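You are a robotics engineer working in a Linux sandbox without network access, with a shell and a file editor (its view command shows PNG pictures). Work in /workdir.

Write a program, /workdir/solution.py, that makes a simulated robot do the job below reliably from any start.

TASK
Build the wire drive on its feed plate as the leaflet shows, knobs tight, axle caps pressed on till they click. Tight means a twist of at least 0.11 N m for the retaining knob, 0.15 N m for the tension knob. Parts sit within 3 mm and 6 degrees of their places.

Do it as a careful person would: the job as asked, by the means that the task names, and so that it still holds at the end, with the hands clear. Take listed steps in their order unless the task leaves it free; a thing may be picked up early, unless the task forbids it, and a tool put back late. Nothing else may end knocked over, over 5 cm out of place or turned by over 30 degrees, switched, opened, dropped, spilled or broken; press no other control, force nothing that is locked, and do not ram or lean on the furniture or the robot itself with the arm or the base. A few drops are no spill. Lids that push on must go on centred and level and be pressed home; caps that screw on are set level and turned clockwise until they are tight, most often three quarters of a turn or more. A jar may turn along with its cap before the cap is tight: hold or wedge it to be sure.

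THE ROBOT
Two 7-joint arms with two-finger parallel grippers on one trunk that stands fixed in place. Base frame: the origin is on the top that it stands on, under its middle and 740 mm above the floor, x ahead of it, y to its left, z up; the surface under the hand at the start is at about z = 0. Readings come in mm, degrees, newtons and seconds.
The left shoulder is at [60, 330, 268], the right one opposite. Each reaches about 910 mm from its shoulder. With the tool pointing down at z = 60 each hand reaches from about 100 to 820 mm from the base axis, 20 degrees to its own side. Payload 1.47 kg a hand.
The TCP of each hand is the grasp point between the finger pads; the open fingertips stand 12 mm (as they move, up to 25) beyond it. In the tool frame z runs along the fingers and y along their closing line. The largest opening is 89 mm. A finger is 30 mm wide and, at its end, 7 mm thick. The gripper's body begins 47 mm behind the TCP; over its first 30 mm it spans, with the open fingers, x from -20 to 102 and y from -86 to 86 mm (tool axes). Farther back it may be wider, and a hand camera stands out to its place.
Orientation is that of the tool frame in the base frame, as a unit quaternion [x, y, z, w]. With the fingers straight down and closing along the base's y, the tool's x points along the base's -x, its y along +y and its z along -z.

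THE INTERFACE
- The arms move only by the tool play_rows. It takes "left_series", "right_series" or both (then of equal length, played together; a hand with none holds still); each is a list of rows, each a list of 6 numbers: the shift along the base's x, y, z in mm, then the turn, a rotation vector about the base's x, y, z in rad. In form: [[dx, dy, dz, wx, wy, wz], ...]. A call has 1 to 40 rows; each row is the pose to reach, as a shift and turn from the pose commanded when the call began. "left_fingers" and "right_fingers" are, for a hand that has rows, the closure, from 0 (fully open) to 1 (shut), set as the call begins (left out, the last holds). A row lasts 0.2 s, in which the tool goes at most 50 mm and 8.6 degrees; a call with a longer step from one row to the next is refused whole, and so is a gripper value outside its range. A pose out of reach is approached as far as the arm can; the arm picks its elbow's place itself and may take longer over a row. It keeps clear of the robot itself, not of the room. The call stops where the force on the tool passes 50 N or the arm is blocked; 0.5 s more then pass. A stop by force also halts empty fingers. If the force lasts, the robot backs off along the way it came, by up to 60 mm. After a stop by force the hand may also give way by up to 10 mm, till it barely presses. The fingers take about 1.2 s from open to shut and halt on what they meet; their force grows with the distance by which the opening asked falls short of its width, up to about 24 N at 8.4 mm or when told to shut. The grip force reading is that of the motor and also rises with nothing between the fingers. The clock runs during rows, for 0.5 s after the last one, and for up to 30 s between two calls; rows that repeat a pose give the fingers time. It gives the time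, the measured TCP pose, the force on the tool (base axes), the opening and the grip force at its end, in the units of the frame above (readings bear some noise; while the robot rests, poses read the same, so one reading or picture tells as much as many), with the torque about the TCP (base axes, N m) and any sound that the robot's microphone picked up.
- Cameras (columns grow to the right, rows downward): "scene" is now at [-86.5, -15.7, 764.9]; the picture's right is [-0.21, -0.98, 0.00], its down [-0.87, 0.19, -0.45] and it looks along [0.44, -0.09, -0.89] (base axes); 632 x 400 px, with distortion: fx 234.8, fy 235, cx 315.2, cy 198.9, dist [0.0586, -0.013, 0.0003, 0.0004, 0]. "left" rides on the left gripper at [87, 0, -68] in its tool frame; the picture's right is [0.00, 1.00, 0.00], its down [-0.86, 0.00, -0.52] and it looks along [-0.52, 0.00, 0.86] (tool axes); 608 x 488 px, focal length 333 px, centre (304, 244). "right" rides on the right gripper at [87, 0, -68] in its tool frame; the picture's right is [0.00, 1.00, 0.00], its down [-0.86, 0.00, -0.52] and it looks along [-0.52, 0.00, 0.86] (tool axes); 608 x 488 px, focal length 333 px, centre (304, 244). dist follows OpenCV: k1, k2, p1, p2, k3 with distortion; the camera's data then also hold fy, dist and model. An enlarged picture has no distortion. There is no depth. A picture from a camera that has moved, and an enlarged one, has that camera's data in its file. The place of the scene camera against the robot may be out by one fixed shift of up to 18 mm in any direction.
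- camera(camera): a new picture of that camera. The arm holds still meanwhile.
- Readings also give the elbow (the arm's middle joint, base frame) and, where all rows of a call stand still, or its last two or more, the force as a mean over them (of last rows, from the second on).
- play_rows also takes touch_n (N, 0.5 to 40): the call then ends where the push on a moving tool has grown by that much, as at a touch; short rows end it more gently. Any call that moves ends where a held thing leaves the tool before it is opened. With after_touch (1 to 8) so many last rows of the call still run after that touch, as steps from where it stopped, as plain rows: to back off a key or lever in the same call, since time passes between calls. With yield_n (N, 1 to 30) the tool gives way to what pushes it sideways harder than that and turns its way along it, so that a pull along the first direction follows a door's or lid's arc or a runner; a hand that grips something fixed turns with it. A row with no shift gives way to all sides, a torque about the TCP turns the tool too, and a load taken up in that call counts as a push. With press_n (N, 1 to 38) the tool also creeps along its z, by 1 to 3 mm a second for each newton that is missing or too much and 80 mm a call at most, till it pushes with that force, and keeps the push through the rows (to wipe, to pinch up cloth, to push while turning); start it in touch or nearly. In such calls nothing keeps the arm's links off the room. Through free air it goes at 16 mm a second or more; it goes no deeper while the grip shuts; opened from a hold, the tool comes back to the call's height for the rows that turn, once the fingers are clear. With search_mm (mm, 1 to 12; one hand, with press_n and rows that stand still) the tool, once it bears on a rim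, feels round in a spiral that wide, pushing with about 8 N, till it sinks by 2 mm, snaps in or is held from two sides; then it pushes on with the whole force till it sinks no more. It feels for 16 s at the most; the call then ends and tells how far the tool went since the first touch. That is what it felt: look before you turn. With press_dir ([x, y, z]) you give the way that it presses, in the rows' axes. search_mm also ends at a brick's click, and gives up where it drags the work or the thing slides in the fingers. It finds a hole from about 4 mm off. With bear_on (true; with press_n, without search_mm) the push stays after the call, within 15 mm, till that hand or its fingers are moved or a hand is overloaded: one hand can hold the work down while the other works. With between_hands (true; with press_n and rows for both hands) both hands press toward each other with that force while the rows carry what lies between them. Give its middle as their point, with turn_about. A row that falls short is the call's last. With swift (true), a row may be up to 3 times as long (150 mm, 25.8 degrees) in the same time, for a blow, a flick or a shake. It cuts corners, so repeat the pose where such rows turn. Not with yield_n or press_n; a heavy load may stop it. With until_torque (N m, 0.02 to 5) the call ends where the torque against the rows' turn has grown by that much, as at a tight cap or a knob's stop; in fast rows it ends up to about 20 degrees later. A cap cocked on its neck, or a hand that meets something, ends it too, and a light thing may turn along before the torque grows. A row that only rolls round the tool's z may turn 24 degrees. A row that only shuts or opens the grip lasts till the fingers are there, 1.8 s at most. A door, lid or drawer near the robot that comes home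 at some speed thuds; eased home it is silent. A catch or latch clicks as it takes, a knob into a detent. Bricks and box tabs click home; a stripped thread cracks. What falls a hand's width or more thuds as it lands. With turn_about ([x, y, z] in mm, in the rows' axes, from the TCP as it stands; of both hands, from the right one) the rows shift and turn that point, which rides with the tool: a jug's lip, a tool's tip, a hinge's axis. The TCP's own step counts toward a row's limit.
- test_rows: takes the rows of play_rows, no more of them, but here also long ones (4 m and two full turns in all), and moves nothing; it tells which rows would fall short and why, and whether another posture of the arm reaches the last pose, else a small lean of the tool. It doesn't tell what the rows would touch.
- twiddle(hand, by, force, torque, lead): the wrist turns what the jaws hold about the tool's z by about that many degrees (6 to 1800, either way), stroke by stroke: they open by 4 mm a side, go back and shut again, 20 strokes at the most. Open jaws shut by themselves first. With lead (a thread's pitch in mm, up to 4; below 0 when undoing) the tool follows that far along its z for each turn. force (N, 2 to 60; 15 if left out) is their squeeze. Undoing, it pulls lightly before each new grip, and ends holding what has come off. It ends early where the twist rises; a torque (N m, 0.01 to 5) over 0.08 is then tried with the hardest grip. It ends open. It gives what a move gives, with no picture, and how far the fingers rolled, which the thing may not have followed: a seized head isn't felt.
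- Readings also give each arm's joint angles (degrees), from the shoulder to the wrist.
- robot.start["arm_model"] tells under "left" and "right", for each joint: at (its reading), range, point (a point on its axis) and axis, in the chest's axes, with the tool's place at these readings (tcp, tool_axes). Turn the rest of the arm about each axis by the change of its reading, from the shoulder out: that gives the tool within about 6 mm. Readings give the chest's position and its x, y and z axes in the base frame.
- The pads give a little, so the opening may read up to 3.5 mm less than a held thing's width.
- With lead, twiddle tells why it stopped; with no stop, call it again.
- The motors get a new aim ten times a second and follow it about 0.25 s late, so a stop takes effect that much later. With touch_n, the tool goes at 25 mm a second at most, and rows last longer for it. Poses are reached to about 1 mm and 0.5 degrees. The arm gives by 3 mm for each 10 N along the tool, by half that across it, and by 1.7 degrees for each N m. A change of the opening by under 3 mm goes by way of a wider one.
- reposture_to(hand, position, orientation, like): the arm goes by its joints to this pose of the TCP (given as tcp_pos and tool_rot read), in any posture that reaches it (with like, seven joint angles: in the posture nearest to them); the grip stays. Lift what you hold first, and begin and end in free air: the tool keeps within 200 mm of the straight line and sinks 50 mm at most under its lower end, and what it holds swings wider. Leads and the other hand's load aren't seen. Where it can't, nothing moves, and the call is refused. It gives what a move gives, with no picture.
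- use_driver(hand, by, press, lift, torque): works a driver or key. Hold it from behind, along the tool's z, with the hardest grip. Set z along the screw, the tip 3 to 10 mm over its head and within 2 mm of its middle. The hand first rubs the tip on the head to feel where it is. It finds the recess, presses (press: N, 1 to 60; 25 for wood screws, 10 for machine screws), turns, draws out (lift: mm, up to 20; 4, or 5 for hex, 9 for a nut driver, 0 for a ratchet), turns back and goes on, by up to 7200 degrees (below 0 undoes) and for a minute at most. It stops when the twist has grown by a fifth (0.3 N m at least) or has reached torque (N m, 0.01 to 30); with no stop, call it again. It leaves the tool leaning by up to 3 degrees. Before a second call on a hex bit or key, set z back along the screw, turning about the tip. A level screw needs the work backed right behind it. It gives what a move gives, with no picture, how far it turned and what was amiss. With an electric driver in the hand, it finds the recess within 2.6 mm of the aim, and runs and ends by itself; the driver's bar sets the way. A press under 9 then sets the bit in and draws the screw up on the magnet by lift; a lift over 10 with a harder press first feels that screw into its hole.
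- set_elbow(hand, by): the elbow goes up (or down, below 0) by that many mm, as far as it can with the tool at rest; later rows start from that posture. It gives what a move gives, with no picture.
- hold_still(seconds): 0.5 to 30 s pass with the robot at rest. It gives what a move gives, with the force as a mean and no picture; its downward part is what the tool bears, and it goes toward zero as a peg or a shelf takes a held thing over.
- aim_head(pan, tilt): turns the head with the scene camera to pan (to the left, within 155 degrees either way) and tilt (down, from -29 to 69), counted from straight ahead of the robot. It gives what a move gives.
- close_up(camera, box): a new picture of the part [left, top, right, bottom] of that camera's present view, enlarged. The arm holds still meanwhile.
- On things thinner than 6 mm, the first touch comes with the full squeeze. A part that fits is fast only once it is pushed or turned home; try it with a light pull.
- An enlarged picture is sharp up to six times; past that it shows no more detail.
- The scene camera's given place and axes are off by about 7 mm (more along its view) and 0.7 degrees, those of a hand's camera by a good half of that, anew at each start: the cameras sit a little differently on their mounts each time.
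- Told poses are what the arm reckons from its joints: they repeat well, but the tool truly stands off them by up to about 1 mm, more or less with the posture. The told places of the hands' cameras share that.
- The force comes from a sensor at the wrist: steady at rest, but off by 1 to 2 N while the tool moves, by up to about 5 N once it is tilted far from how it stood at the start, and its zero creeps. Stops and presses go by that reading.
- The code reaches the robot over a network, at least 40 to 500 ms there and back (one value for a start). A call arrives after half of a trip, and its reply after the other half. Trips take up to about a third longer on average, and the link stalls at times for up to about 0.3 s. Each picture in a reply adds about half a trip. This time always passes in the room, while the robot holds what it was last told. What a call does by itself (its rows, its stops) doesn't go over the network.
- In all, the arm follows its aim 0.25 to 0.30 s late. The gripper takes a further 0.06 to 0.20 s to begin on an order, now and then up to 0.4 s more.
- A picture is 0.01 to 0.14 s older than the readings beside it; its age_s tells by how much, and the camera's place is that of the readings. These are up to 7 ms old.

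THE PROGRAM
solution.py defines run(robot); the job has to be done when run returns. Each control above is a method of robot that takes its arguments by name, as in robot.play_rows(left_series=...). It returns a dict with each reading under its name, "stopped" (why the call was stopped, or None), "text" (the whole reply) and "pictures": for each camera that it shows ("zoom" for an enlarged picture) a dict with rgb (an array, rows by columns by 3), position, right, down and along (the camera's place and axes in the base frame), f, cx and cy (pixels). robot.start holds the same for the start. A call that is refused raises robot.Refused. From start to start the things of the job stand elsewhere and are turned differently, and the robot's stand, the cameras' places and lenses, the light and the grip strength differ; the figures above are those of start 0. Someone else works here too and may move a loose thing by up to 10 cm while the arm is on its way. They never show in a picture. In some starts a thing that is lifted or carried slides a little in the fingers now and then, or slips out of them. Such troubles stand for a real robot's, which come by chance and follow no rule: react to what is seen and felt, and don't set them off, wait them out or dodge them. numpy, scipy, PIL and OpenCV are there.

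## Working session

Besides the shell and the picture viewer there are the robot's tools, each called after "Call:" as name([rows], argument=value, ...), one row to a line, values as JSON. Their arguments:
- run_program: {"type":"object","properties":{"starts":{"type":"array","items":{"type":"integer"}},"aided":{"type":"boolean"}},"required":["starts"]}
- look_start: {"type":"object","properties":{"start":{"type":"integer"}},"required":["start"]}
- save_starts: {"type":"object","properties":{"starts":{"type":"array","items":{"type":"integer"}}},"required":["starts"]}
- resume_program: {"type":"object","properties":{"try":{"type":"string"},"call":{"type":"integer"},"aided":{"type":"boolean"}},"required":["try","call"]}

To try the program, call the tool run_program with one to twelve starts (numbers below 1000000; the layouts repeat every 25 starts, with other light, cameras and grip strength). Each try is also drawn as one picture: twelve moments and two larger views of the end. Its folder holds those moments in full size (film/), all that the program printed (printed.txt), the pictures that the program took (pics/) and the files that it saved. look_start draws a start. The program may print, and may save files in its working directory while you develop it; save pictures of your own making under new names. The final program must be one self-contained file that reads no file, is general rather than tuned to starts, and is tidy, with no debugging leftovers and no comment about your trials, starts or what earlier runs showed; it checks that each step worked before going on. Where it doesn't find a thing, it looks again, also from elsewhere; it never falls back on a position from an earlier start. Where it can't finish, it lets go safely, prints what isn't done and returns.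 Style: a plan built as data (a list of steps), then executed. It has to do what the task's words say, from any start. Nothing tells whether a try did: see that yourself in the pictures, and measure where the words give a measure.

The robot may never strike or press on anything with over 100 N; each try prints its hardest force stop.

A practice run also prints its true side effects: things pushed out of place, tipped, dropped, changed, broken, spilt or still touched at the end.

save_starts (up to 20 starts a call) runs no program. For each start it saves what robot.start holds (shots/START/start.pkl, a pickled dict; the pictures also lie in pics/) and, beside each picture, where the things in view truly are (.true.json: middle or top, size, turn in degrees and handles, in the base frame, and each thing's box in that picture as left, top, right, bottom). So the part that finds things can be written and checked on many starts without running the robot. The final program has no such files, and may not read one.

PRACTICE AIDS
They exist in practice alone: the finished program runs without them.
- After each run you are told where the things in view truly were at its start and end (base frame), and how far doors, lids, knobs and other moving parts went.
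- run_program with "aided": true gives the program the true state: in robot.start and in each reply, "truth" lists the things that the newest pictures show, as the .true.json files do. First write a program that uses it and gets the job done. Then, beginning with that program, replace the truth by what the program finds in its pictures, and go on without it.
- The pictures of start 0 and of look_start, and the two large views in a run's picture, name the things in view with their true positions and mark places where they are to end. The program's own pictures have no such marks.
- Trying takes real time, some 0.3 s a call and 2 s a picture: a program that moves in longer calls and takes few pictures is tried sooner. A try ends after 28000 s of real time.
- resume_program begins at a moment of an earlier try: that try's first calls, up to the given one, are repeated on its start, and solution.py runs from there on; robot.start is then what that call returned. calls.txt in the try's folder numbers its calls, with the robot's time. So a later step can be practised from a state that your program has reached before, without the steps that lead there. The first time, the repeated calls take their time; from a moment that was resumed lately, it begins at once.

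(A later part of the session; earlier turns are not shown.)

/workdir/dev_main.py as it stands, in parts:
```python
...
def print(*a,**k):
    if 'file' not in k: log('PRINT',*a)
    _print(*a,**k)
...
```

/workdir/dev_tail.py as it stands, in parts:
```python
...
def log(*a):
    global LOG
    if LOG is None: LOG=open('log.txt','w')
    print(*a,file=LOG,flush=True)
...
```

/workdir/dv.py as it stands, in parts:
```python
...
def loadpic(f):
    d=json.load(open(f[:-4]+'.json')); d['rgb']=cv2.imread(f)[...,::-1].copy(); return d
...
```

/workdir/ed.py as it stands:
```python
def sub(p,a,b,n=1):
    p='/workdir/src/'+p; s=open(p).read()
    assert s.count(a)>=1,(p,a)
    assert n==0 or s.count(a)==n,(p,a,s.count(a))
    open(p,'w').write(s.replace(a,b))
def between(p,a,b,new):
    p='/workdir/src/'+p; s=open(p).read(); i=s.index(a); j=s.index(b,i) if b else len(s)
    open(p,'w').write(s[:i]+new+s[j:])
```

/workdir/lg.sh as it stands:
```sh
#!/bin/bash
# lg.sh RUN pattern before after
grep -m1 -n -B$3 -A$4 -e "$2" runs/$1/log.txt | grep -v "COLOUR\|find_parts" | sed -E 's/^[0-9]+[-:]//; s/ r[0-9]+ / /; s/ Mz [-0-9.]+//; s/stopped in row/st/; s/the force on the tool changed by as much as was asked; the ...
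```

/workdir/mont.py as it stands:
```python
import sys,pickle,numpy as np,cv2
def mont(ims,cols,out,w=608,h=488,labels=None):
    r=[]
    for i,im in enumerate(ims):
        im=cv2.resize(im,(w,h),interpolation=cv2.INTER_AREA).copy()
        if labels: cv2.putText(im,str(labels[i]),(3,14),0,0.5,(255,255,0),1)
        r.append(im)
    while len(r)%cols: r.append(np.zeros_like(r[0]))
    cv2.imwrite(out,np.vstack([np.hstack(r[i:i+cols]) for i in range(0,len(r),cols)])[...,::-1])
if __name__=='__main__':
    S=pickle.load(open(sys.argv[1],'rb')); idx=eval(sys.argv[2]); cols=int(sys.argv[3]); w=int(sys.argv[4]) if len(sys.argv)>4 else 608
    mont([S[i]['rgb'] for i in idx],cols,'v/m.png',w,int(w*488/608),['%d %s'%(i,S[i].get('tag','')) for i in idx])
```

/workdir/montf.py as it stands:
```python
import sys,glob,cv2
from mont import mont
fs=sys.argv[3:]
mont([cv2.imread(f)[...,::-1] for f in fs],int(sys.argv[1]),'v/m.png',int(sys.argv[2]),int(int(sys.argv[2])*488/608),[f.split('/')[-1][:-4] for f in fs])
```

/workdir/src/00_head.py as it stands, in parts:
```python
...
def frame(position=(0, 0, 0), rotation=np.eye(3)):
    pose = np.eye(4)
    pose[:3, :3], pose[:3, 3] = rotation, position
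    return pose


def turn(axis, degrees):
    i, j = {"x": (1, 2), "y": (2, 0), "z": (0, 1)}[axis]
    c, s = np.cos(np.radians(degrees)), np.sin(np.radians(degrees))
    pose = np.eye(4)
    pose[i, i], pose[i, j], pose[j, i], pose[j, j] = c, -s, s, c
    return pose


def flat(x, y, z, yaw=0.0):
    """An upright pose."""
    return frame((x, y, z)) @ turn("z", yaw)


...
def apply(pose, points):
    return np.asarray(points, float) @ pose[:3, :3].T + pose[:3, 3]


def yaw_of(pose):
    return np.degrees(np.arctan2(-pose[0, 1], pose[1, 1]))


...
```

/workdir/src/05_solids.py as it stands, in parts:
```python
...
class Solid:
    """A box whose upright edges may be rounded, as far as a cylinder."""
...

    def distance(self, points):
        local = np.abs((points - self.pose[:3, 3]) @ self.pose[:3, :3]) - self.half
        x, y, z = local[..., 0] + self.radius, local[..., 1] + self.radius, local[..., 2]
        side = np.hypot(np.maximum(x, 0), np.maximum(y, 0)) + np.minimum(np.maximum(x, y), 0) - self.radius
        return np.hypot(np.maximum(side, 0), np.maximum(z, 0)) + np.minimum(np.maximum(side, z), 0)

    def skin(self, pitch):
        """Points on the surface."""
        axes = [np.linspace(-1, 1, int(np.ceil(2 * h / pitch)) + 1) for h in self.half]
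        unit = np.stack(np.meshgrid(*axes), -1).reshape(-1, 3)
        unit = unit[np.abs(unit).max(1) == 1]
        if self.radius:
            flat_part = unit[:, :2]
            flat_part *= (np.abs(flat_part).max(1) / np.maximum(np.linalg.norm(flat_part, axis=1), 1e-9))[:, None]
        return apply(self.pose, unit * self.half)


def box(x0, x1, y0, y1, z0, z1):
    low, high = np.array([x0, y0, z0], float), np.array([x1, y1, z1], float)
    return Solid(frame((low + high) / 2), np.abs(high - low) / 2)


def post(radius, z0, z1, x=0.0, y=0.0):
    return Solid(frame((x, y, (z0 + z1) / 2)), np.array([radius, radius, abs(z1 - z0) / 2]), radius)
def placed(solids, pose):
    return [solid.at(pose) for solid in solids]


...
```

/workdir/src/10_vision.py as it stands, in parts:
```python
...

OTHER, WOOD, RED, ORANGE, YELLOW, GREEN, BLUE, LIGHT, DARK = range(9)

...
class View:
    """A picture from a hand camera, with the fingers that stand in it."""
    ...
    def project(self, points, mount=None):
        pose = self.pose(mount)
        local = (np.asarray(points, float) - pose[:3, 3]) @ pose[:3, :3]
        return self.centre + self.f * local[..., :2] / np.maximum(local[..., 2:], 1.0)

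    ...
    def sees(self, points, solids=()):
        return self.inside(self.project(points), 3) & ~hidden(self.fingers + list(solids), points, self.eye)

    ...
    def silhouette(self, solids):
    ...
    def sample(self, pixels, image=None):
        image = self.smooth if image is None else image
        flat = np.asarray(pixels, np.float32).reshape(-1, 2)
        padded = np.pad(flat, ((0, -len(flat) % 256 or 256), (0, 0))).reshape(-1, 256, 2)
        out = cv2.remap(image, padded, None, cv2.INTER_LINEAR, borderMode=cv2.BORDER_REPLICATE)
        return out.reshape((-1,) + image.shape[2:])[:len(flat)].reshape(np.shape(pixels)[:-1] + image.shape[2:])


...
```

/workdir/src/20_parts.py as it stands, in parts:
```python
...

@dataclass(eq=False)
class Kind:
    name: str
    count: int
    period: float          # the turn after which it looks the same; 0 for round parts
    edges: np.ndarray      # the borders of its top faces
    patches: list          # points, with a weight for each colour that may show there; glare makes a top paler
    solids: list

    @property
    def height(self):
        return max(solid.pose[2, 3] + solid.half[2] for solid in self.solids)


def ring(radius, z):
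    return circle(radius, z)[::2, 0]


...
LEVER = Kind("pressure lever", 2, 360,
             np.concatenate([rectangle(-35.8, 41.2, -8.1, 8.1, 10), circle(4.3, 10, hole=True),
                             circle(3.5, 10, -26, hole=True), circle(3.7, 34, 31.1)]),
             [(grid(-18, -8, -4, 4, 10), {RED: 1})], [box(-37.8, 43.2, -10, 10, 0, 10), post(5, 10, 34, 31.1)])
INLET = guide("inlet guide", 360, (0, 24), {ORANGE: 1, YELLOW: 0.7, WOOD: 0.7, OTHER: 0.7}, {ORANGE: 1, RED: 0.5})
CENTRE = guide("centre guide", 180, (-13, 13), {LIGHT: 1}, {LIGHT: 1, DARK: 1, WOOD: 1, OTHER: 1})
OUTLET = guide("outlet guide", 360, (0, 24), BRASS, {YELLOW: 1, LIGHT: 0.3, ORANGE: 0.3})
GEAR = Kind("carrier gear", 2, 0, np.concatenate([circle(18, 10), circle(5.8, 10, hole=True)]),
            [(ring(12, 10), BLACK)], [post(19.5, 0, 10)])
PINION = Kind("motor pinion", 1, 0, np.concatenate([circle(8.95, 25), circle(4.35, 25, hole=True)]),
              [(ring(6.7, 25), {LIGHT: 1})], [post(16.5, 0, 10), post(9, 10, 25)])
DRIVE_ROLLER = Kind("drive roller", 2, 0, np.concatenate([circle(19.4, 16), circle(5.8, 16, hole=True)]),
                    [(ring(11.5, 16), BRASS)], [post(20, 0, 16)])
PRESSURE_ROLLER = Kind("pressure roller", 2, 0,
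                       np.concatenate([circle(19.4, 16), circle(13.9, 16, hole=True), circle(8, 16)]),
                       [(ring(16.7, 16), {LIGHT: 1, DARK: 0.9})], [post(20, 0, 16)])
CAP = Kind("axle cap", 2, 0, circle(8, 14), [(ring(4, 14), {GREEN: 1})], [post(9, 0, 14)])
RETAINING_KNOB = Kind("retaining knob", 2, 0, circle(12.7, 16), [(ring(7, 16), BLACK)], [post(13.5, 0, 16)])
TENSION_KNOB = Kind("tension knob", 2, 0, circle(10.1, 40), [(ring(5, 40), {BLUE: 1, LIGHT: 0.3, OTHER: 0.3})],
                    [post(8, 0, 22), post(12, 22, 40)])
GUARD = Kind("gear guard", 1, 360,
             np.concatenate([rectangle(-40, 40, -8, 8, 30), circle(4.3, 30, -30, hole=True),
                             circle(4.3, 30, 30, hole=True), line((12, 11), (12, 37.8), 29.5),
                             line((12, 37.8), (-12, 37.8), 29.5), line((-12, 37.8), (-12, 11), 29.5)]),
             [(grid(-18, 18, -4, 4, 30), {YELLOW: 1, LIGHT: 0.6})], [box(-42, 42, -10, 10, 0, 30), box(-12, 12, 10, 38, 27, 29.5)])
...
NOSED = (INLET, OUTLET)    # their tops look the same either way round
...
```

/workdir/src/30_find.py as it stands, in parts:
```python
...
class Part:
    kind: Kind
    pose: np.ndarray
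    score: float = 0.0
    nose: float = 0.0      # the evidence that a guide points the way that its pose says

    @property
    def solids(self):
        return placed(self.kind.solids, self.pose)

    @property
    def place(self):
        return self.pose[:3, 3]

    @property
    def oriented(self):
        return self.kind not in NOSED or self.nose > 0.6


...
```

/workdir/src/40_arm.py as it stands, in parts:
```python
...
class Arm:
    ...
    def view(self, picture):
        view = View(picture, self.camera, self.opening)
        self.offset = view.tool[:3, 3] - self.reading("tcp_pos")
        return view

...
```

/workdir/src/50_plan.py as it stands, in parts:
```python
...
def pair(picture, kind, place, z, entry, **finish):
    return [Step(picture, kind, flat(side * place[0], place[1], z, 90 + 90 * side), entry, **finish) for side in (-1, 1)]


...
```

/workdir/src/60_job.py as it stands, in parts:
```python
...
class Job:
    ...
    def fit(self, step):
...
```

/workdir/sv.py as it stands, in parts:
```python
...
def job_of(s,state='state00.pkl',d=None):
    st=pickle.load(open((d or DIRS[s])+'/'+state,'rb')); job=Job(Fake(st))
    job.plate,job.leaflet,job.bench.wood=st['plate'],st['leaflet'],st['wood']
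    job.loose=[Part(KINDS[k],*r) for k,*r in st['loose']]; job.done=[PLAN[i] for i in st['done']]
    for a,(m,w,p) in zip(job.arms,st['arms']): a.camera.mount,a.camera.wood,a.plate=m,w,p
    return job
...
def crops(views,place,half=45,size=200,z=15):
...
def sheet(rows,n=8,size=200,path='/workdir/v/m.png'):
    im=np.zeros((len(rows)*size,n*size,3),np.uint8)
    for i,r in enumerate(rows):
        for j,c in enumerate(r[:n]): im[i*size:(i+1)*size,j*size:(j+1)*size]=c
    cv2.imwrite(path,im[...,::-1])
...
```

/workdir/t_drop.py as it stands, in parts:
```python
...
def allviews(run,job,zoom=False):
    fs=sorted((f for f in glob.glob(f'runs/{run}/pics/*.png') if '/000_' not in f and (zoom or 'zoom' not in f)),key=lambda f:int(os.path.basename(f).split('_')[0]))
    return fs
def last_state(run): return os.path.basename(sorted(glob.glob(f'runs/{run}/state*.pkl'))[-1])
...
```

View /workdir/v/m.png

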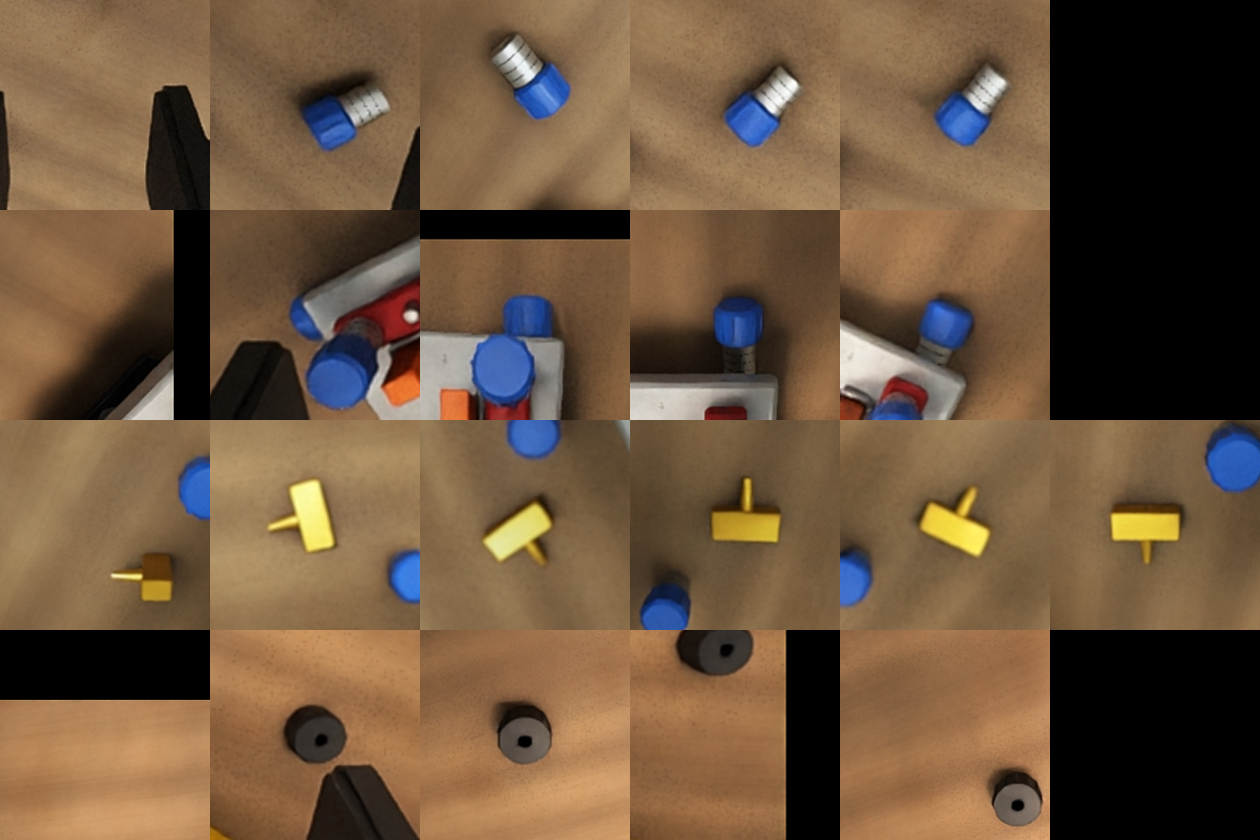

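```bash
cd /workdir && ./lg.sh 039_start1 "not seen on its seat" 42 2 170 | grep -v "test_rows\|measure.*track"; echo; grep -A9 "#418 " runs/039_start7/log.txt | grep "choice\|#418" | cut -c1-250; grep -m1 LOOSE runs/039_start7/log.txt | grep -o "plate.*" | cut -c1-60
```

```text
   choice left cost 2.1 grip 0.0 [165.62 -73.74  28.3 ] yaw 104.00  [339.57 256.5  105.3 ] yaw 100.08 
#372 t621  left 23 [-173.6 -395.3 -115.2] {'left': 0.71} -> [166.2, -73.6, 145.0] F [0.9, 0.8, -0.4] w 25.9  
#373 camera left
   measure 194 locate d [-0.08  0.19  0.  ] dyaw 0.00  share 0.55 n 40
#374 t623  left 6 [  0.    0.6 -76.8] -> [167.1, -73.0, 68.5] F [0.8, 0.8, -0.2] w 25.9  
#375 close_up left
   measure 195 locate d [-0.13 -0.25 -0.  ] dyaw 0.00  share 0.75 n 40
#376 t625  left 5 [ -0.8  -0.4 -24.2] -> [166.1, -72.7, 43.6] F [0.8, 0.9, -0.5] w 25.9  
#377 t626  left 3 [  0.2  -0.7 -14.3] {'touch_n': 5} -> [166.4, -74.0, 29.4] F [0.7, 0.8, -0.5] w 25.9  
#378 t628  left 1 [0. 0. 0.] {'left': 1.0} -> [166.4, -74.2, 29.6] F [0.7, 0.5, -0.6] w 18.1  
#379 close_up left
   measure 196 pick d [-0.15 -0.16 -0.  ] dyaw 0.00  share 0.95 n 40
#380 t630  left 8 [ -0.1   0.7 118. ] -> [165.9, -72.7, 147.6] F [0.6, 0.7, -0.5] w 18.1  
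#381 t634  left 13 [174.8 329.2  -0.1] -> [340.7, 256.3, 147.8] F [0.5, 0.5, -0.6] w 18.1  
#382 close_up left
   measure 197 sight d [-0.69  1.25 -0.04] dyaw 0.01  share 0.96 n 46
   measure 198 sight d [ 1.85 -0.    0.  ] dyaw 0.00  share 1.00 n 18
   TRACK axle cap [-0.    0.06 -0.  ] 0.97
#383 t635  left 4 [  1.2   1.5 -22.6] -> [341.4, 257.6, 125.1] F [0.8, 0.8, -0.5] w 18.1  
#384 t637  left 5 [ 0.5  0.2 -7.4] -> [341.9, 257.7, 118.0] F [0.9, 0.8, -0.5] w 18.1  
#385 t639  left 5 [  0.    0.  -13.8] {'touch_n': 8} -> [342.4, 257.5, 106.1] F [-1.5, 1.6, 4.8] w 18.1  {'heard': 'snap'}
#386 close_up left
   TRACK axle cap [0.01 0.   0.01] 1.0
   SHORT step 7: axle cap on the torch side -0.2 ['snap']
#387 t640  left 3 [-1.9  0.   0. ] -> [342.2, 257.5, 106.1] F [1.1, 1.3, 3.6] w 18.1  
#388 t642  left 1 [0. 0. 0.] {'left': 0.76} -> [342.1, 257.5, 106.0] F [0.7, 0.7, -0.4] w 20.8  
#389 t643  left 5 [-0.1  0.3 49.7] -> [340.5, 258.2, 153.8] F [1.0, 0.9, -0.5] w 20.8  
#390 close_up left
   measure 201 is_seated d [ 2.38 -0.2   0.  ] dyaw 0.00  share 0.90 n 40
   SEATED step 7: axle cap on the torch side [ 2.38 -0.2 ] 0.0 0.9
#391 t646  left 10 [0. 0. 0.] -> [340.8, 258.0, 153.8] F [0.5, 0.8, -0.4] w 20.8  
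#392 close_up left
   measure 202 is_seated d [ 2.68 -0.18  0.  ] dyaw 0.00  share 0.90 n 40
   SEATED step 7: axle cap on the torch side [ 2.68 -0.18] 0.0 0.9
#393 t651  left 18 [0. 0. 0.] -> [340.5, 257.7, 153.8] F [0.8, 0.9, -0.5] w 20.8  
#394 close_up left
   measure 203 is_seated d [ 2.61 -0.04  0.  ] dyaw 0.00  share 0.88 n 40
   SEATED step 7: axle cap on the torch side [ 2.61 -0.04] 0.0 0.88
PRINT step 7: axle cap on the torch side: the axle cap is not seen on its seat
#395 t653  left 1 [0. 0. 0.] {'left': 0.73} -> [340.5, 257.7, 153.8] F [0.8, 0.9, -0.3] w 24.0  
#396 t654  left 3 [ 0.  -0.   1.9] -> [340.6, 257.6, 155.8] F [0.7, 0.8, -0.5] w 24.0  

#418 t677 r1784  right 14 [-12.7 239.2  -0.3] {} -> [291.7, -44.5, 145.5] F [0.3, -0.8, -0.4] Mz -0.02 J 52 -13 -1 145 -1 48 -47 w 0.0 stopped in row 14 (right hand): the held thing left the tool; the commanded pose is now th {'heard': 'thud'}
plate [250.49  -9.87  50.  ] yaw -89.87 tilt [0. 0.] [True, 
```

```bash
cd /workdir && grep -A40 "#418 " runs/039_start7/log.txt | grep -m2 "choice" | cut -c1-250;  grep -A40 "#112 " runs/039_start7/log.txt | grep -m1 "choice" | cut -c1-250; grep -A40 "#123 " runs/039_start14/log.txt | grep -m1 "choice" | cut -c1-250; grep -A40 "#162 " runs/037_start3/log.txt | grep -m1 "choice" | cut -c1-250;  grep -m1 LOOSE runs/037_start3/log.txt | grep -o "plate.*" | cut -c1-60; grep -m1 LOOSE runs/037_start16/log.txt | grep -o "plate.*" | cut -c1-60
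ls runs/039_start13/pics | tail -22 | grep png | tr '\n' ' '; ls runs/039_start17/pics | grep zoom.*png | tail -12 | tr '\n' ' '; ls runs/039_start14/pics | grep zoom.*png | tail -4 | tr '\n' ' '
```

```text
   choice right cost 4.5 grip 1.0 [ 329.66 -119.34   28.3 ] yaw 158.00 tilt [ 0. -0.] [298.83 -44.85 105.3 ] yaw 160.13 tilt [-0.  0.]
   choice right cost 3.3 grip 0.0 [ 385.54 -212.55   42.22] yaw 132.72 tilt [-0. -0.] [269.63  65.17  92.22] yaw -89.87 tilt [ 0. -0.]
   choice right cost 4.3 grip 1.0 [ 519.16 -153.04   49.29] yaw 135.30 tilt [-0. -0.] [319.63  65.93  99.29] yaw -179.84 tilt [-0. -0.]
   choice left cost 7.6 grip 0.0 [356.99 380.75  26.28] yaw -160.00 tilt [-0.  0.] [299.11 221.95  76.28] yaw 90.16 tilt [-0.  0.]
plate [300.8  189.95  50.  ] yaw -89.84 tilt [0. 0.] [True, 
plate [300.42  89.62  50.  ] yaw -89.96 tilt [0. 0.] [True, 
220_right.png 226_right.png 230_right.png 240_left.png 248_right.png 254_right.png 258_right.png 267_left.png 269_zoom.png 280_right.png 285_right.png 850_zoom.png 854_zoom.png 872_zoom.png 876_zoom.png 879_zoom.png 885_zoom.png 888_zoom.png 892_zoom.png 896_zoom.png 899_zoom.png 903_zoom.png 908_zoom.png 625_zoom.png 647_zoom.png 668_zoom.png 686_zoom.png 
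```

```bash
cd /workdir && ls runs/039_start13/pics | grep "zoom.png" | tail -4 | tr '\n' ' '; ls runs/039_start17/pics | grep "zoom.png" | tail -40 | head -12| tr '\n' ' '; python3 montf.py 3 420 runs/039_start13/pics/269_zoom.png runs/039_start14/pics/686_zoom.png runs/039_start17/pics/850_zoom.png runs/039_start17/pics/872_zoom.png runs/039_start17/pics/876_zoom.png $(ls runs/039_start8/pics/*zoom.png | tail -1)
```

```text
189_zoom.png 193_zoom.png 206_zoom.png 269_zoom.png 708_zoom.png 712_zoom.png 716_zoom.png 721_zoom.png 724_zoom.png 729_zoom.png 733_zoom.png 736_zoom.png 740_zoom.png 745_zoom.png 762_zoom.png 766_zoom.png 
```

View /workdir/v/m.png

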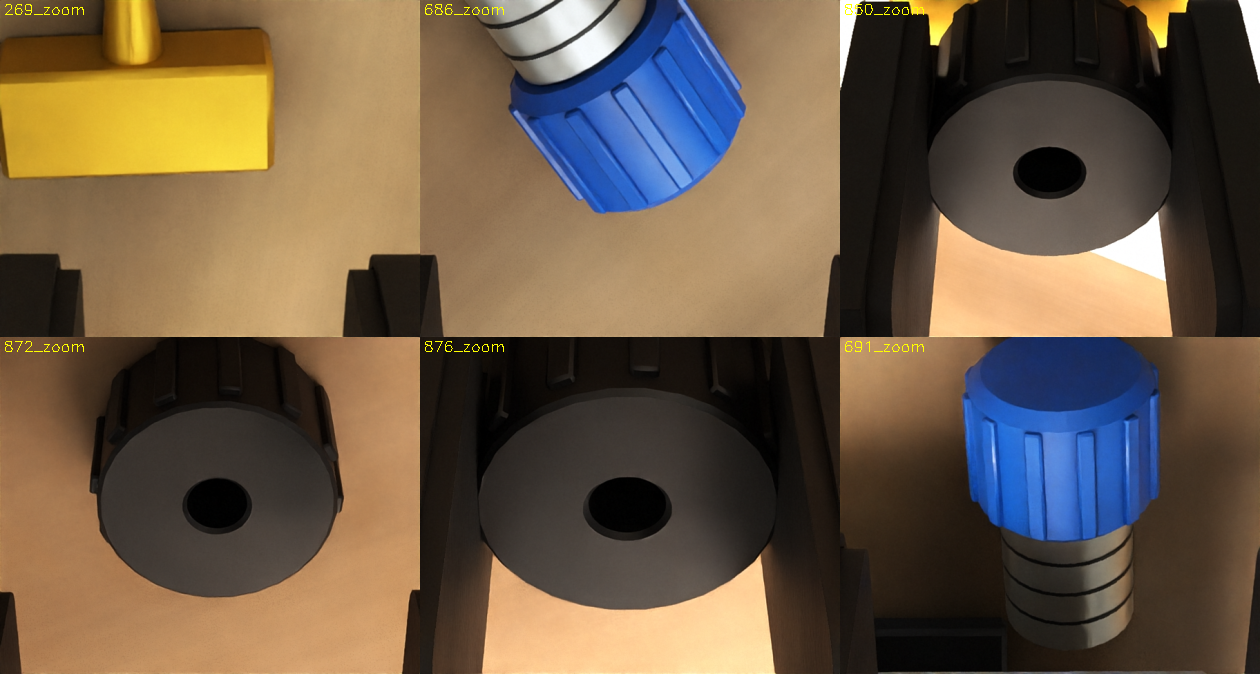

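```bash
cd /workdir && cat > t_cls.py <<'E'
from t_drop import *
PAL=np.array([(128,128,128),(150,110,60),(255,0,0),(255,140,0),(255,255,0),(0,200,0),(0,80,255),(255,255,255),(0,0,0)],np.uint8)
import copy
def both(v,place,half=50,size=200,z=12):
    w=copy.copy(v); w.rgb=PAL[v.colours]
    return crops([v],place,half,size,z)+crops([w],place,half,size,z)
if __name__=='__main__':
  rows=[]
  for s,place in ((14,(415,-164)),(8,(347,312)),(13,(168,-142)),(17,(369,242))):
    run=f'039_start{s}'; job=job_of(s,last_state(run),d='runs/'+run)
    fs=allviews(run,job)[-17:]
    vs=[View(loadpic(f),job.arms['right' in f].camera,20) for f in fs]
    seen=[];row=[]
    for v in vs[2:]:
        if not any(np.linalg.norm(v.eye-e)<25 for e in seen): seen.append(v.eye); row+=both(v,place)
    rows.append(row)
  sheet(rows,6,200)
E
python3 t_cls.py
```

```text
(no output)
```

View /workdir/v/m.png

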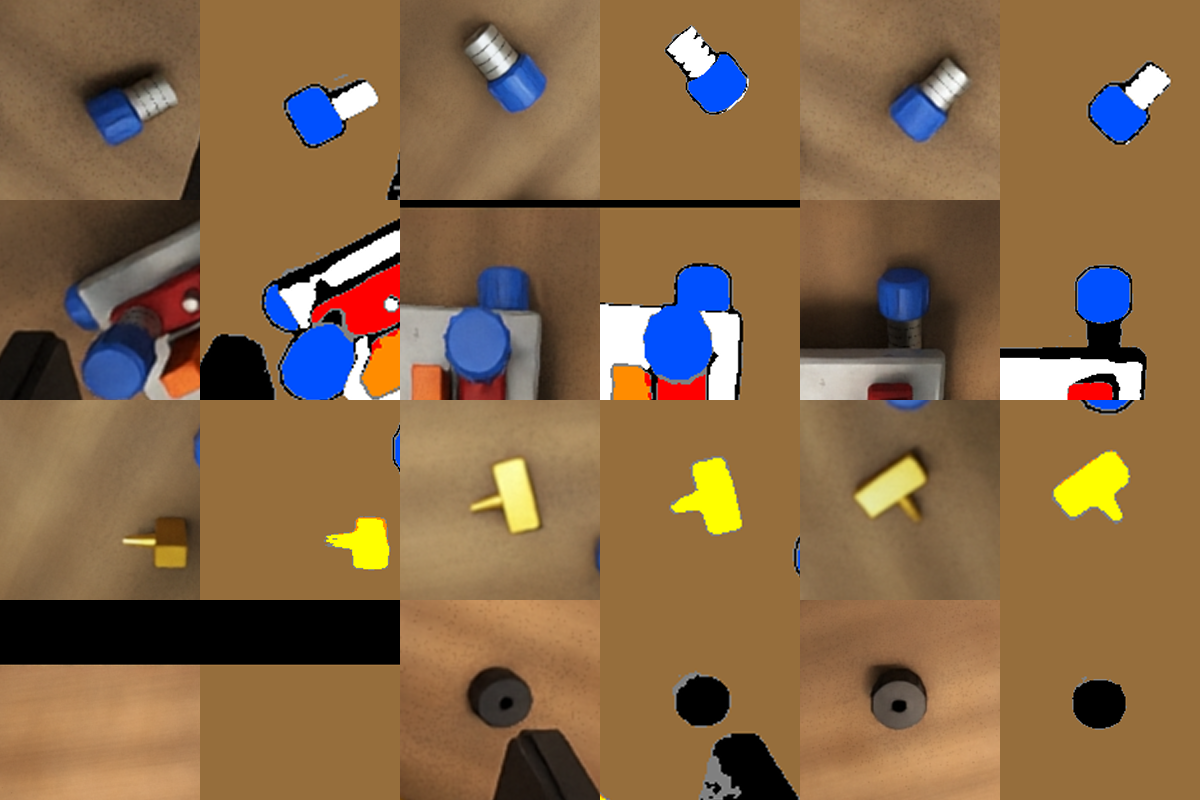

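```bash
cd /workdir
python3 - <<'E'
from ed import *
sub('20_parts.py','''@dataclass(eq=False)
class Kind:
    name: str
    count: int
    period: float          # the turn after which it looks the same; 0 for round parts
    edges: np.ndarray      # the borders of its top faces
    patches: list          # points, with a weight for each colour that may show there; glare makes a top paler
    solids: list

    @property
    def height(self):
        return max(solid.pose[2, 3] + solid.half[2] for solid in self.solids)
''','''class Shape:
    """Solids that stand on the plane z = 0."""
    solids: list

    @functools.cached_property
    def corners(self):
        return [solid.corners() for solid in self.solids]

    @functools.cached_property
    def middle(self):
        return (np.vstack(self.corners).min(0) + np.vstack(self.corners).max(0)) / 2

    @property
    def height(self):
        return 2 * self.middle[2]


@dataclass(eq=False)
class Kind(Shape):
    name: str
    count: int
    period: float          # the turn after which it looks the same; 0 for round parts
    edges: np.ndarray      # the borders of its top faces
    patches: list          # points, with a weight for each colour that may show there; glare makes a top paler
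    solids: list

    @property
    def whole(self):
        return self
''')
sub('05_solids.py','''        return apply(self.pose, unit * self.half)

''','''        return apply(self.pose, unit * self.half)

    def corners(self):
        """Points whose hull is the solid."""
        angles = np.linspace(0, 2 * np.pi, 24, endpoint=False)
        rim = np.column_stack([np.cos(angles), np.sin(angles)]) if self.radius else itertools.product((-1, 1), repeat=2)
        return apply(self.pose, np.array([(x, y, z) for x, y in rim for z in (-1, 1)]) * self.half)

''')
sub('10_vision.py','OTHER, WOOD, RED, ORANGE, YELLOW, GREEN, BLUE, LIGHT, DARK = range(9)','OTHER, WOOD, RED, ORANGE, YELLOW, GREEN, BLUE, LIGHT, DARK, KNOWN = range(10)')
sub('30_find.py','''    kind: Kind
    pose: np.ndarray
    score''','''    kind: Shape            # its kind, or how it lies if it has fallen over
    pose: np.ndarray
    score''')
sub('30_find.py','''    @property
    def oriented(self):''','''    @property
    def upright(self):
        return self.kind is self.kind.whole

    @property
    def oriented(self):''')
E
cat > src/35_fallen.py <<'E'


# ---------------------------------------------------------------- parts that have fallen over

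@dataclass(eq=False)
class Lie(Shape):
    """A way in which a part may lie on the bench. A turn about its y axis brings the part nearer to upright."""
    whole: Kind
    tilt: float            # from upright
    least_turn: float      # that makes it drop into its next lie
    spin: float = 0.0      # about its own axis, before the tilt
    next_tilt: float = 0.0

    def __post_init__(self):
        tilted = turn("y", -self.tilt) @ turn("z", self.spin)
        points = apply(tilted, np.vstack(self.whole.corners))
        self.rest = frame((-(points[:, 0].min() + points[:, 0].max()) / 2, 0, -points[:, 2].min())) @ tilted
        self.solids = placed(self.whole.solids, self.rest)
        self.name = self.whole.name
        self.period = 0 if self.tilt == 180 and not self.whole.period else 360

    @property
    def next(self):
        return next((lie for lie in LIES if (lie.whole, lie.spin, lie.tilt) == (self.whole, self.spin, self.next_tilt)),
                    self.whole)


LIES = [*(Lie(LEVER, 90, 55, spin) for spin in (-90, 90)),
        *(Lie(kind, *lie) for kind in NOSED for lie in ((90, 85, 90), (90, 80, 0), (45, 40, 180))),
        Lie(CENTRE, 90, 85, 90), Lie(CENTRE, 72, 60),
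        *(Lie(kind, 90, 50) for kind in (GEAR, PINION, DRIVE_ROLLER, PRESSURE_ROLLER)),
        Lie(PINION, 116, 80), Lie(PINION, 180, 50, next_tilt=116),
        Lie(CAP, 90, 55), Lie(CAP, 180, 70, next_tilt=90),
        Lie(RETAINING_KNOB, 90, 55), Lie(RETAINING_KNOB, 180, 75, next_tilt=90),
        Lie(TENSION_KNOB, 90, 85), Lie(TENSION_KNOB, 180, 70, next_tilt=90),
        Lie(GUARD, 90, 60, -90), Lie(GUARD, 180, 60, -90, next_tilt=90), Lie(GUARD, 44, 40, 90)]
BORES = {CAP: 3.5, RETAINING_KNOB: 2.5}      # these parts have the same outline either way up

GREY, GOLD = {LIGHT: 1, DARK: 1, OTHER: 0.3}, {YELLOW: 1, ORANGE: 0.7, LIGHT: 0.5, OTHER: 0.3}
STEEL = {**GREY, WOOD: -0.3}
COATS = {LEVER: [{RED: 1, ORANGE: 0.5}, STEEL], INLET: 2 * [{ORANGE: 1, RED: 0.7, YELLOW: 0.7, OTHER: 0.3}],
         CENTRE: 2 * [STEEL], OUTLET: 2 * [GOLD], GEAR: [STEEL], PINION: 2 * [STEEL], DRIVE_ROLLER: [GOLD],
         PRESSURE_ROLLER: [STEEL], CAP: [{GREEN: 1}], RETAINING_KNOB: [STEEL], TENSION_KNOB: [STEEL, {BLUE: 1}],
         GUARD: 2 * [GOLD]}


class Outline:
    """Judges poses of a part of one kind by the colours that a view shows inside and just outside its outline."""

    def __init__(self, view, kind, solids):
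        self.view = view
        self.colours = np.where(view.silhouette(view.fingers + [solid.grown(1.0) for solid in solids]), KNOWN, view.colours)
        self.weights = np.zeros((1 + len(COATS[kind]), KNOWN + 1))
        for weights, coat in zip(self.weights[1:], COATS[kind]):
            weights[:] = [{OTHER: 0, WOOD: -1, KNOWN: 0, **coat}.get(colour, -0.5) for colour in range(KNOWN + 1)]
        self.weights[0] = -0.5 * (self.weights.max(0) == 1)

    def blobs(self):
        mask = cv2.morphologyEx((self.weights[0] < 0)[self.colours].astype(np.uint8), cv2.MORPH_OPEN, np.ones((5, 5)))
        return [middle for middle, _ in blobs(self.view, mask, 10, 80, 5000)]

    def judge(self, shape, pose):
        """The area in mm2 that speaks for this pose less that against it, and the area of the outline that is in view."""
        scale = self.view.scale(pose[:3, 3])
        points = sorted(enumerate(apply(pose, corners) for corners in shape.corners),
                        key=lambda pair: -np.linalg.norm(pair[1].mean(0) - self.view.eye))
        hulls = [(index, self.view.project(corners)) for index, corners in points]
        pixels = np.vstack([hull for _, hull in hulls])
        low, high = np.clip([pixels.min(0) - 3 * scale, pixels.max(0) + 3 * scale], 0, self.colours.shape[::-1]).astype(int)
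        colours = self.colours[low[1]:high[1], low[0]:high[0]]
        if not colours.size:
            return np.zeros(2)
        labels = np.zeros(colours.shape, np.uint8)
        for index, hull in hulls:
            cv2.fillConvexPoly(labels, cv2.convexHull(np.round((hull - low) * 8).astype(np.int32)), index + 1, shift=3)
        counts = np.bincount((labels * (KNOWN + 1) + colours).ravel(), minlength=self.weights.size).reshape(self.weights.shape)
        return np.array([(counts * self.weights).sum(), counts[1:, :KNOWN].sum()]) / scale ** 2


def fit_outline(outlines, shape, pose, step, last_step):
    """Shifts and turns the pose on the bench, by ever smaller steps, to where the views agree best with it.

    Gives a part whose score is the area that speaks for it, and the share that this is of its outline.
    """
    def judged(pose):
        return (*sum(outline.judge(shape, pose) for outline in outlines), pose)

    best, pivot = judged(pose), frame(shape.middle)
    while step >= last_step:
        pose = best[-1]
        poses = [frame(step * np.array(way)) @ pose for way in ((1, 0, 0), (-1, 0, 0), (0, 1, 0), (0, -1, 0))]
        poses += [pose @ pivot @ turn("z", way * step) @ np.linalg.inv(pivot) for way in (-3, 3) if shape.period]
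        better = max(map(judged, poses), key=lambda fit: fit[0])
        best, step = (better, step) if better[0] > best[0] else (best, step / 2)
    area, whole, pose = best
    return Part(shape, pose, area), area / max(whole, 100.0 * len(outlines))


def bore_evidence(view, part, solids):
    """Above 0 where a bore shows in the end of the part that its pose has at the bottom, or none in the other end."""
    kind, evidence = part.kind.whole, 0.0
    pose = part.pose if part.upright else part.pose @ part.kind.rest
    for z, outward in ((0, -1), (kind.height, 1)):
        points = [apply(pose, ring(radius, z)) for radius in (BORES[kind] / 2, BORES[kind] + 3.5)]
        ray = view.eye - points[0].mean(0)
        facing = outward * pose[:3, 2] @ ray / np.linalg.norm(ray)
        if facing > 0.25 and view.sees(np.vstack(points), solids).all():
            inner, outer = (np.median(view.sample(view.project(spots)).sum(1)) + 10 for spots in points)
            evidence += outward * facing * np.clip(4 * (inner / outer - 0.72), -1, 1)
    return evidence


def identify(views, kind, place, solids):
    """How a part of this kind lies near this place, judged by its outline in these views. Or None."""
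    outlines, fits = [Outline(view, kind, solids) for view in views], []
    for shape in [kind] + [lie for lie in LIES if lie.whole is kind]:
        def centred(place, yaw):
            return flat(*place[:2], 0, yaw) @ frame(shape.middle * (-1, -1, 0))

        rough = max((fit_outline(outlines, shape, centred(place, yaw), 6, 3)[0] for yaw in range(0, shape.period or 1, 30)),
                    key=lambda part: part.score)
        for flip in (0, 180) if shape.period == 360 else (0,):
            start = centred(apply(rough.pose, shape.middle), yaw_of(rough.pose) + flip)
            part, share = fit_outline(outlines, shape, start, 2, 0.25)
            bore = np.sign(sum(bore_evidence(view, part, solids) for view in views)) if kind in BORES else 0
            fits.append((part.score * (1 + 0.02 * part.upright + 0.03 * bore), share, part))
    log('   IDENTIFY', kind.name, len(views), [(getattr(p.kind,'tilt',0), getattr(p.kind,'spin',0), round(yaw_of(p.pose)), round(s), round(q, 2)) for s, q, p in sorted(fits, key=lambda fit: -fit[0])[:4]])
    _, share, part = max(fits, key=lambda fit: fit[0])
    return Part(part.kind, part.pose, 1.0) if share > 0.5 else None
E
python3 - <<'E'
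from ed import *
sub('05_solids.py','''    def distance(self, points):
        local''','''    def grown(self, margin):
        return Solid(self.pose, self.half + margin, self.radius and self.radius + margin)

    def distance(self, points):
        local''')
E
grep -q "^def log" dv.py || echo "def log(*a): print(*a)" >> dv.py
cat > t_ident.py <<'E'
from t_drop import *
import dv,time
for s,kind,place in ((14,TENSION_KNOB,(415,-164)),(8,TENSION_KNOB,(347,312)),(13,OUTLET,(168,-142)),(17,RETAINING_KNOB,(369,242))):
    run=f'039_start{s}'; job=job_of(s,last_state(run),d='runs/'+run)
    job.loose=[p for p in job.loose if p.kind is not kind]
    fs=allviews(run,job)[-15:]
    vs=[View(loadpic(f),job.arms['right' in f].camera,20) for f in fs]
    seen=[];keep=[]
    for v in vs:
        if not any(np.linalg.norm(v.eye-e)<25 for e in seen) and v.sees(np.array([[*place,10.]]))[0]: seen.append(v.eye); keep.append(v)
    print(s,[[b.round().tolist() for b in Outline(v,kind,job.solids()).blobs()] for v in keep[:2]])
    for sub in (keep[:1],keep[1:2],keep[:3]):
        t=time.time(); p=identify(sub,kind,np.array(place),job.solids()); print('    ',p and apply(p.pose,p.kind.middle),round(time.time()-t,1))
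E
python3 t_ident.py
```

```text
14 [[[420.0, -180.0, 10.0], [129.0, 7.0, 10.0]], [[420.0, -178.0, 10.0]]]
   IDENTIFY tension knob 1 [(90, 0.0, -22, 838, np.float64(0.85)), (0, 0, 0, 416, np.float64(0.56)), (180, 0.0, 0, -28, np.float64(-0.28)), (90, 0.0, 170, -341, np.float64(-0.33))]
     [ 423.25 -179.5    12.  ] 0.2
   IDENTIFY tension knob 1 [(90, 0.0, -19, 832, np.float64(0.82)), (0, 0, 0, 318, np.float64(0.38)), (180, 0.0, 0, 17, np.float64(0.02)), (90, 0.0, 175, -288, np.float64(-0.29))]
     [ 424.25 -179.5    12.  ] 0.2
   IDENTIFY tension knob 3 [(90, 0.0, -21, 2413, np.float64(0.82)), (0, 0, 0, 326, np.float64(0.13)), (180, 0.0, 0, -28, np.float64(-0.01)), (90, 0.0, 163, -880, np.float64(-0.3))]
     [ 423.75 -179.     12.  ] 0.5
8 [[], [[348.0, 319.0, 10.0]]]
   IDENTIFY tension knob 1 [(90, 0.0, -84, 75, np.float64(0.62)), (0, 0, 0, 73, np.float64(0.48)), (90, 0.0, 90, 0, np.float64(0.0)), (180, 0.0, 0, 0, np.float64(0.0))]
     [349.   303.25  12.  ] 0.1
   IDENTIFY tension knob 1 [(0, 0, 0, 448, np.float64(0.84)), (90, 0.0, -95, 436, np.float64(0.86)), (180, 0.0, 0, 20, np.float64(0.03)), (90, 0.0, 87, 0, np.float64(0.0))]
     [348.75 308.75  20.  ] 0.1
   IDENTIFY tension knob 3 [(90, 0.0, -88, 1387, np.float64(0.86)), (0, 0, 0, 263, np.float64(0.16)), (90, 0.0, 82, 184, np.float64(0.61)), (180, 0.0, 0, 133, np.float64(0.09))]
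     [348.5 304.   12. ] 0.4
13 [[[210.0, -146.0, 10.0]], [[167.0, -135.0, 10.0]]]
   IDENTIFY outlet guide 1 [(0, 0, -150, 583, np.float64(0.82)), (90, 90, 123, 393, np.float64(0.47)), (0, 0, 28, 339, np.float64(0.48)), (45, 180, -38, 305, np.float64(0.52))]
     [ 201.5 -144.    18. ] 0.6
   IDENTIFY outlet guide 1 [(90, 90, -173, 754, np.float64(0.92)), (90, 90, 7, 516, np.float64(0.63)), (45, 180, 1, 455, np.float64(0.81)), (45, 180, -165, 434, np.float64(0.72))]
     [ 168.5 -141.     6. ] 0.3
   IDENTIFY outlet guide 3 [(90, 90, -173, 659, np.float64(0.25)), (90, 0, 0, 268, np.float64(0.14)), (90, 0, 180, 268, np.float64(0.14)), (45, 180, -174, 200, np.float64(0.1))]
     None 1.0
17 [[[277.0, 323.0, 10.0]], [[370.0, 245.0, 10.0], [535.0, -27.0, 10.0], [442.0, 297.0, 10.0]]]
   IDENTIFY retaining knob 1 [(0, 0, 0, 0, np.float64(0.0)), (90, 0.0, 0, 0, np.float64(0.0)), (90, 0.0, 180, 0, np.float64(0.0)), (180, 0.0, 0, 0, np.float64(0.0))]
     None 0.1
   IDENTIFY retaining knob 1 [(90, 0.0, 110, 573, np.float64(0.72)), (180, 0.0, 0, 555, np.float64(0.63)), (90, 0.0, -71, 540, np.float64(0.72)), (0, 0, 0, 534, np.float64(0.63))]
     [369.  242.   13.5] 0.1
   IDENTIFY retaining knob 3 [(90, 0.0, -171, 910, np.float64(0.41)), (90, 0.0, 9, 857, np.float64(0.41)), (180, 0.0, 0, 813, np.float64(0.31)), (0, 0, 0, 782, np.float64(0.31))]
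     None 0.2
```

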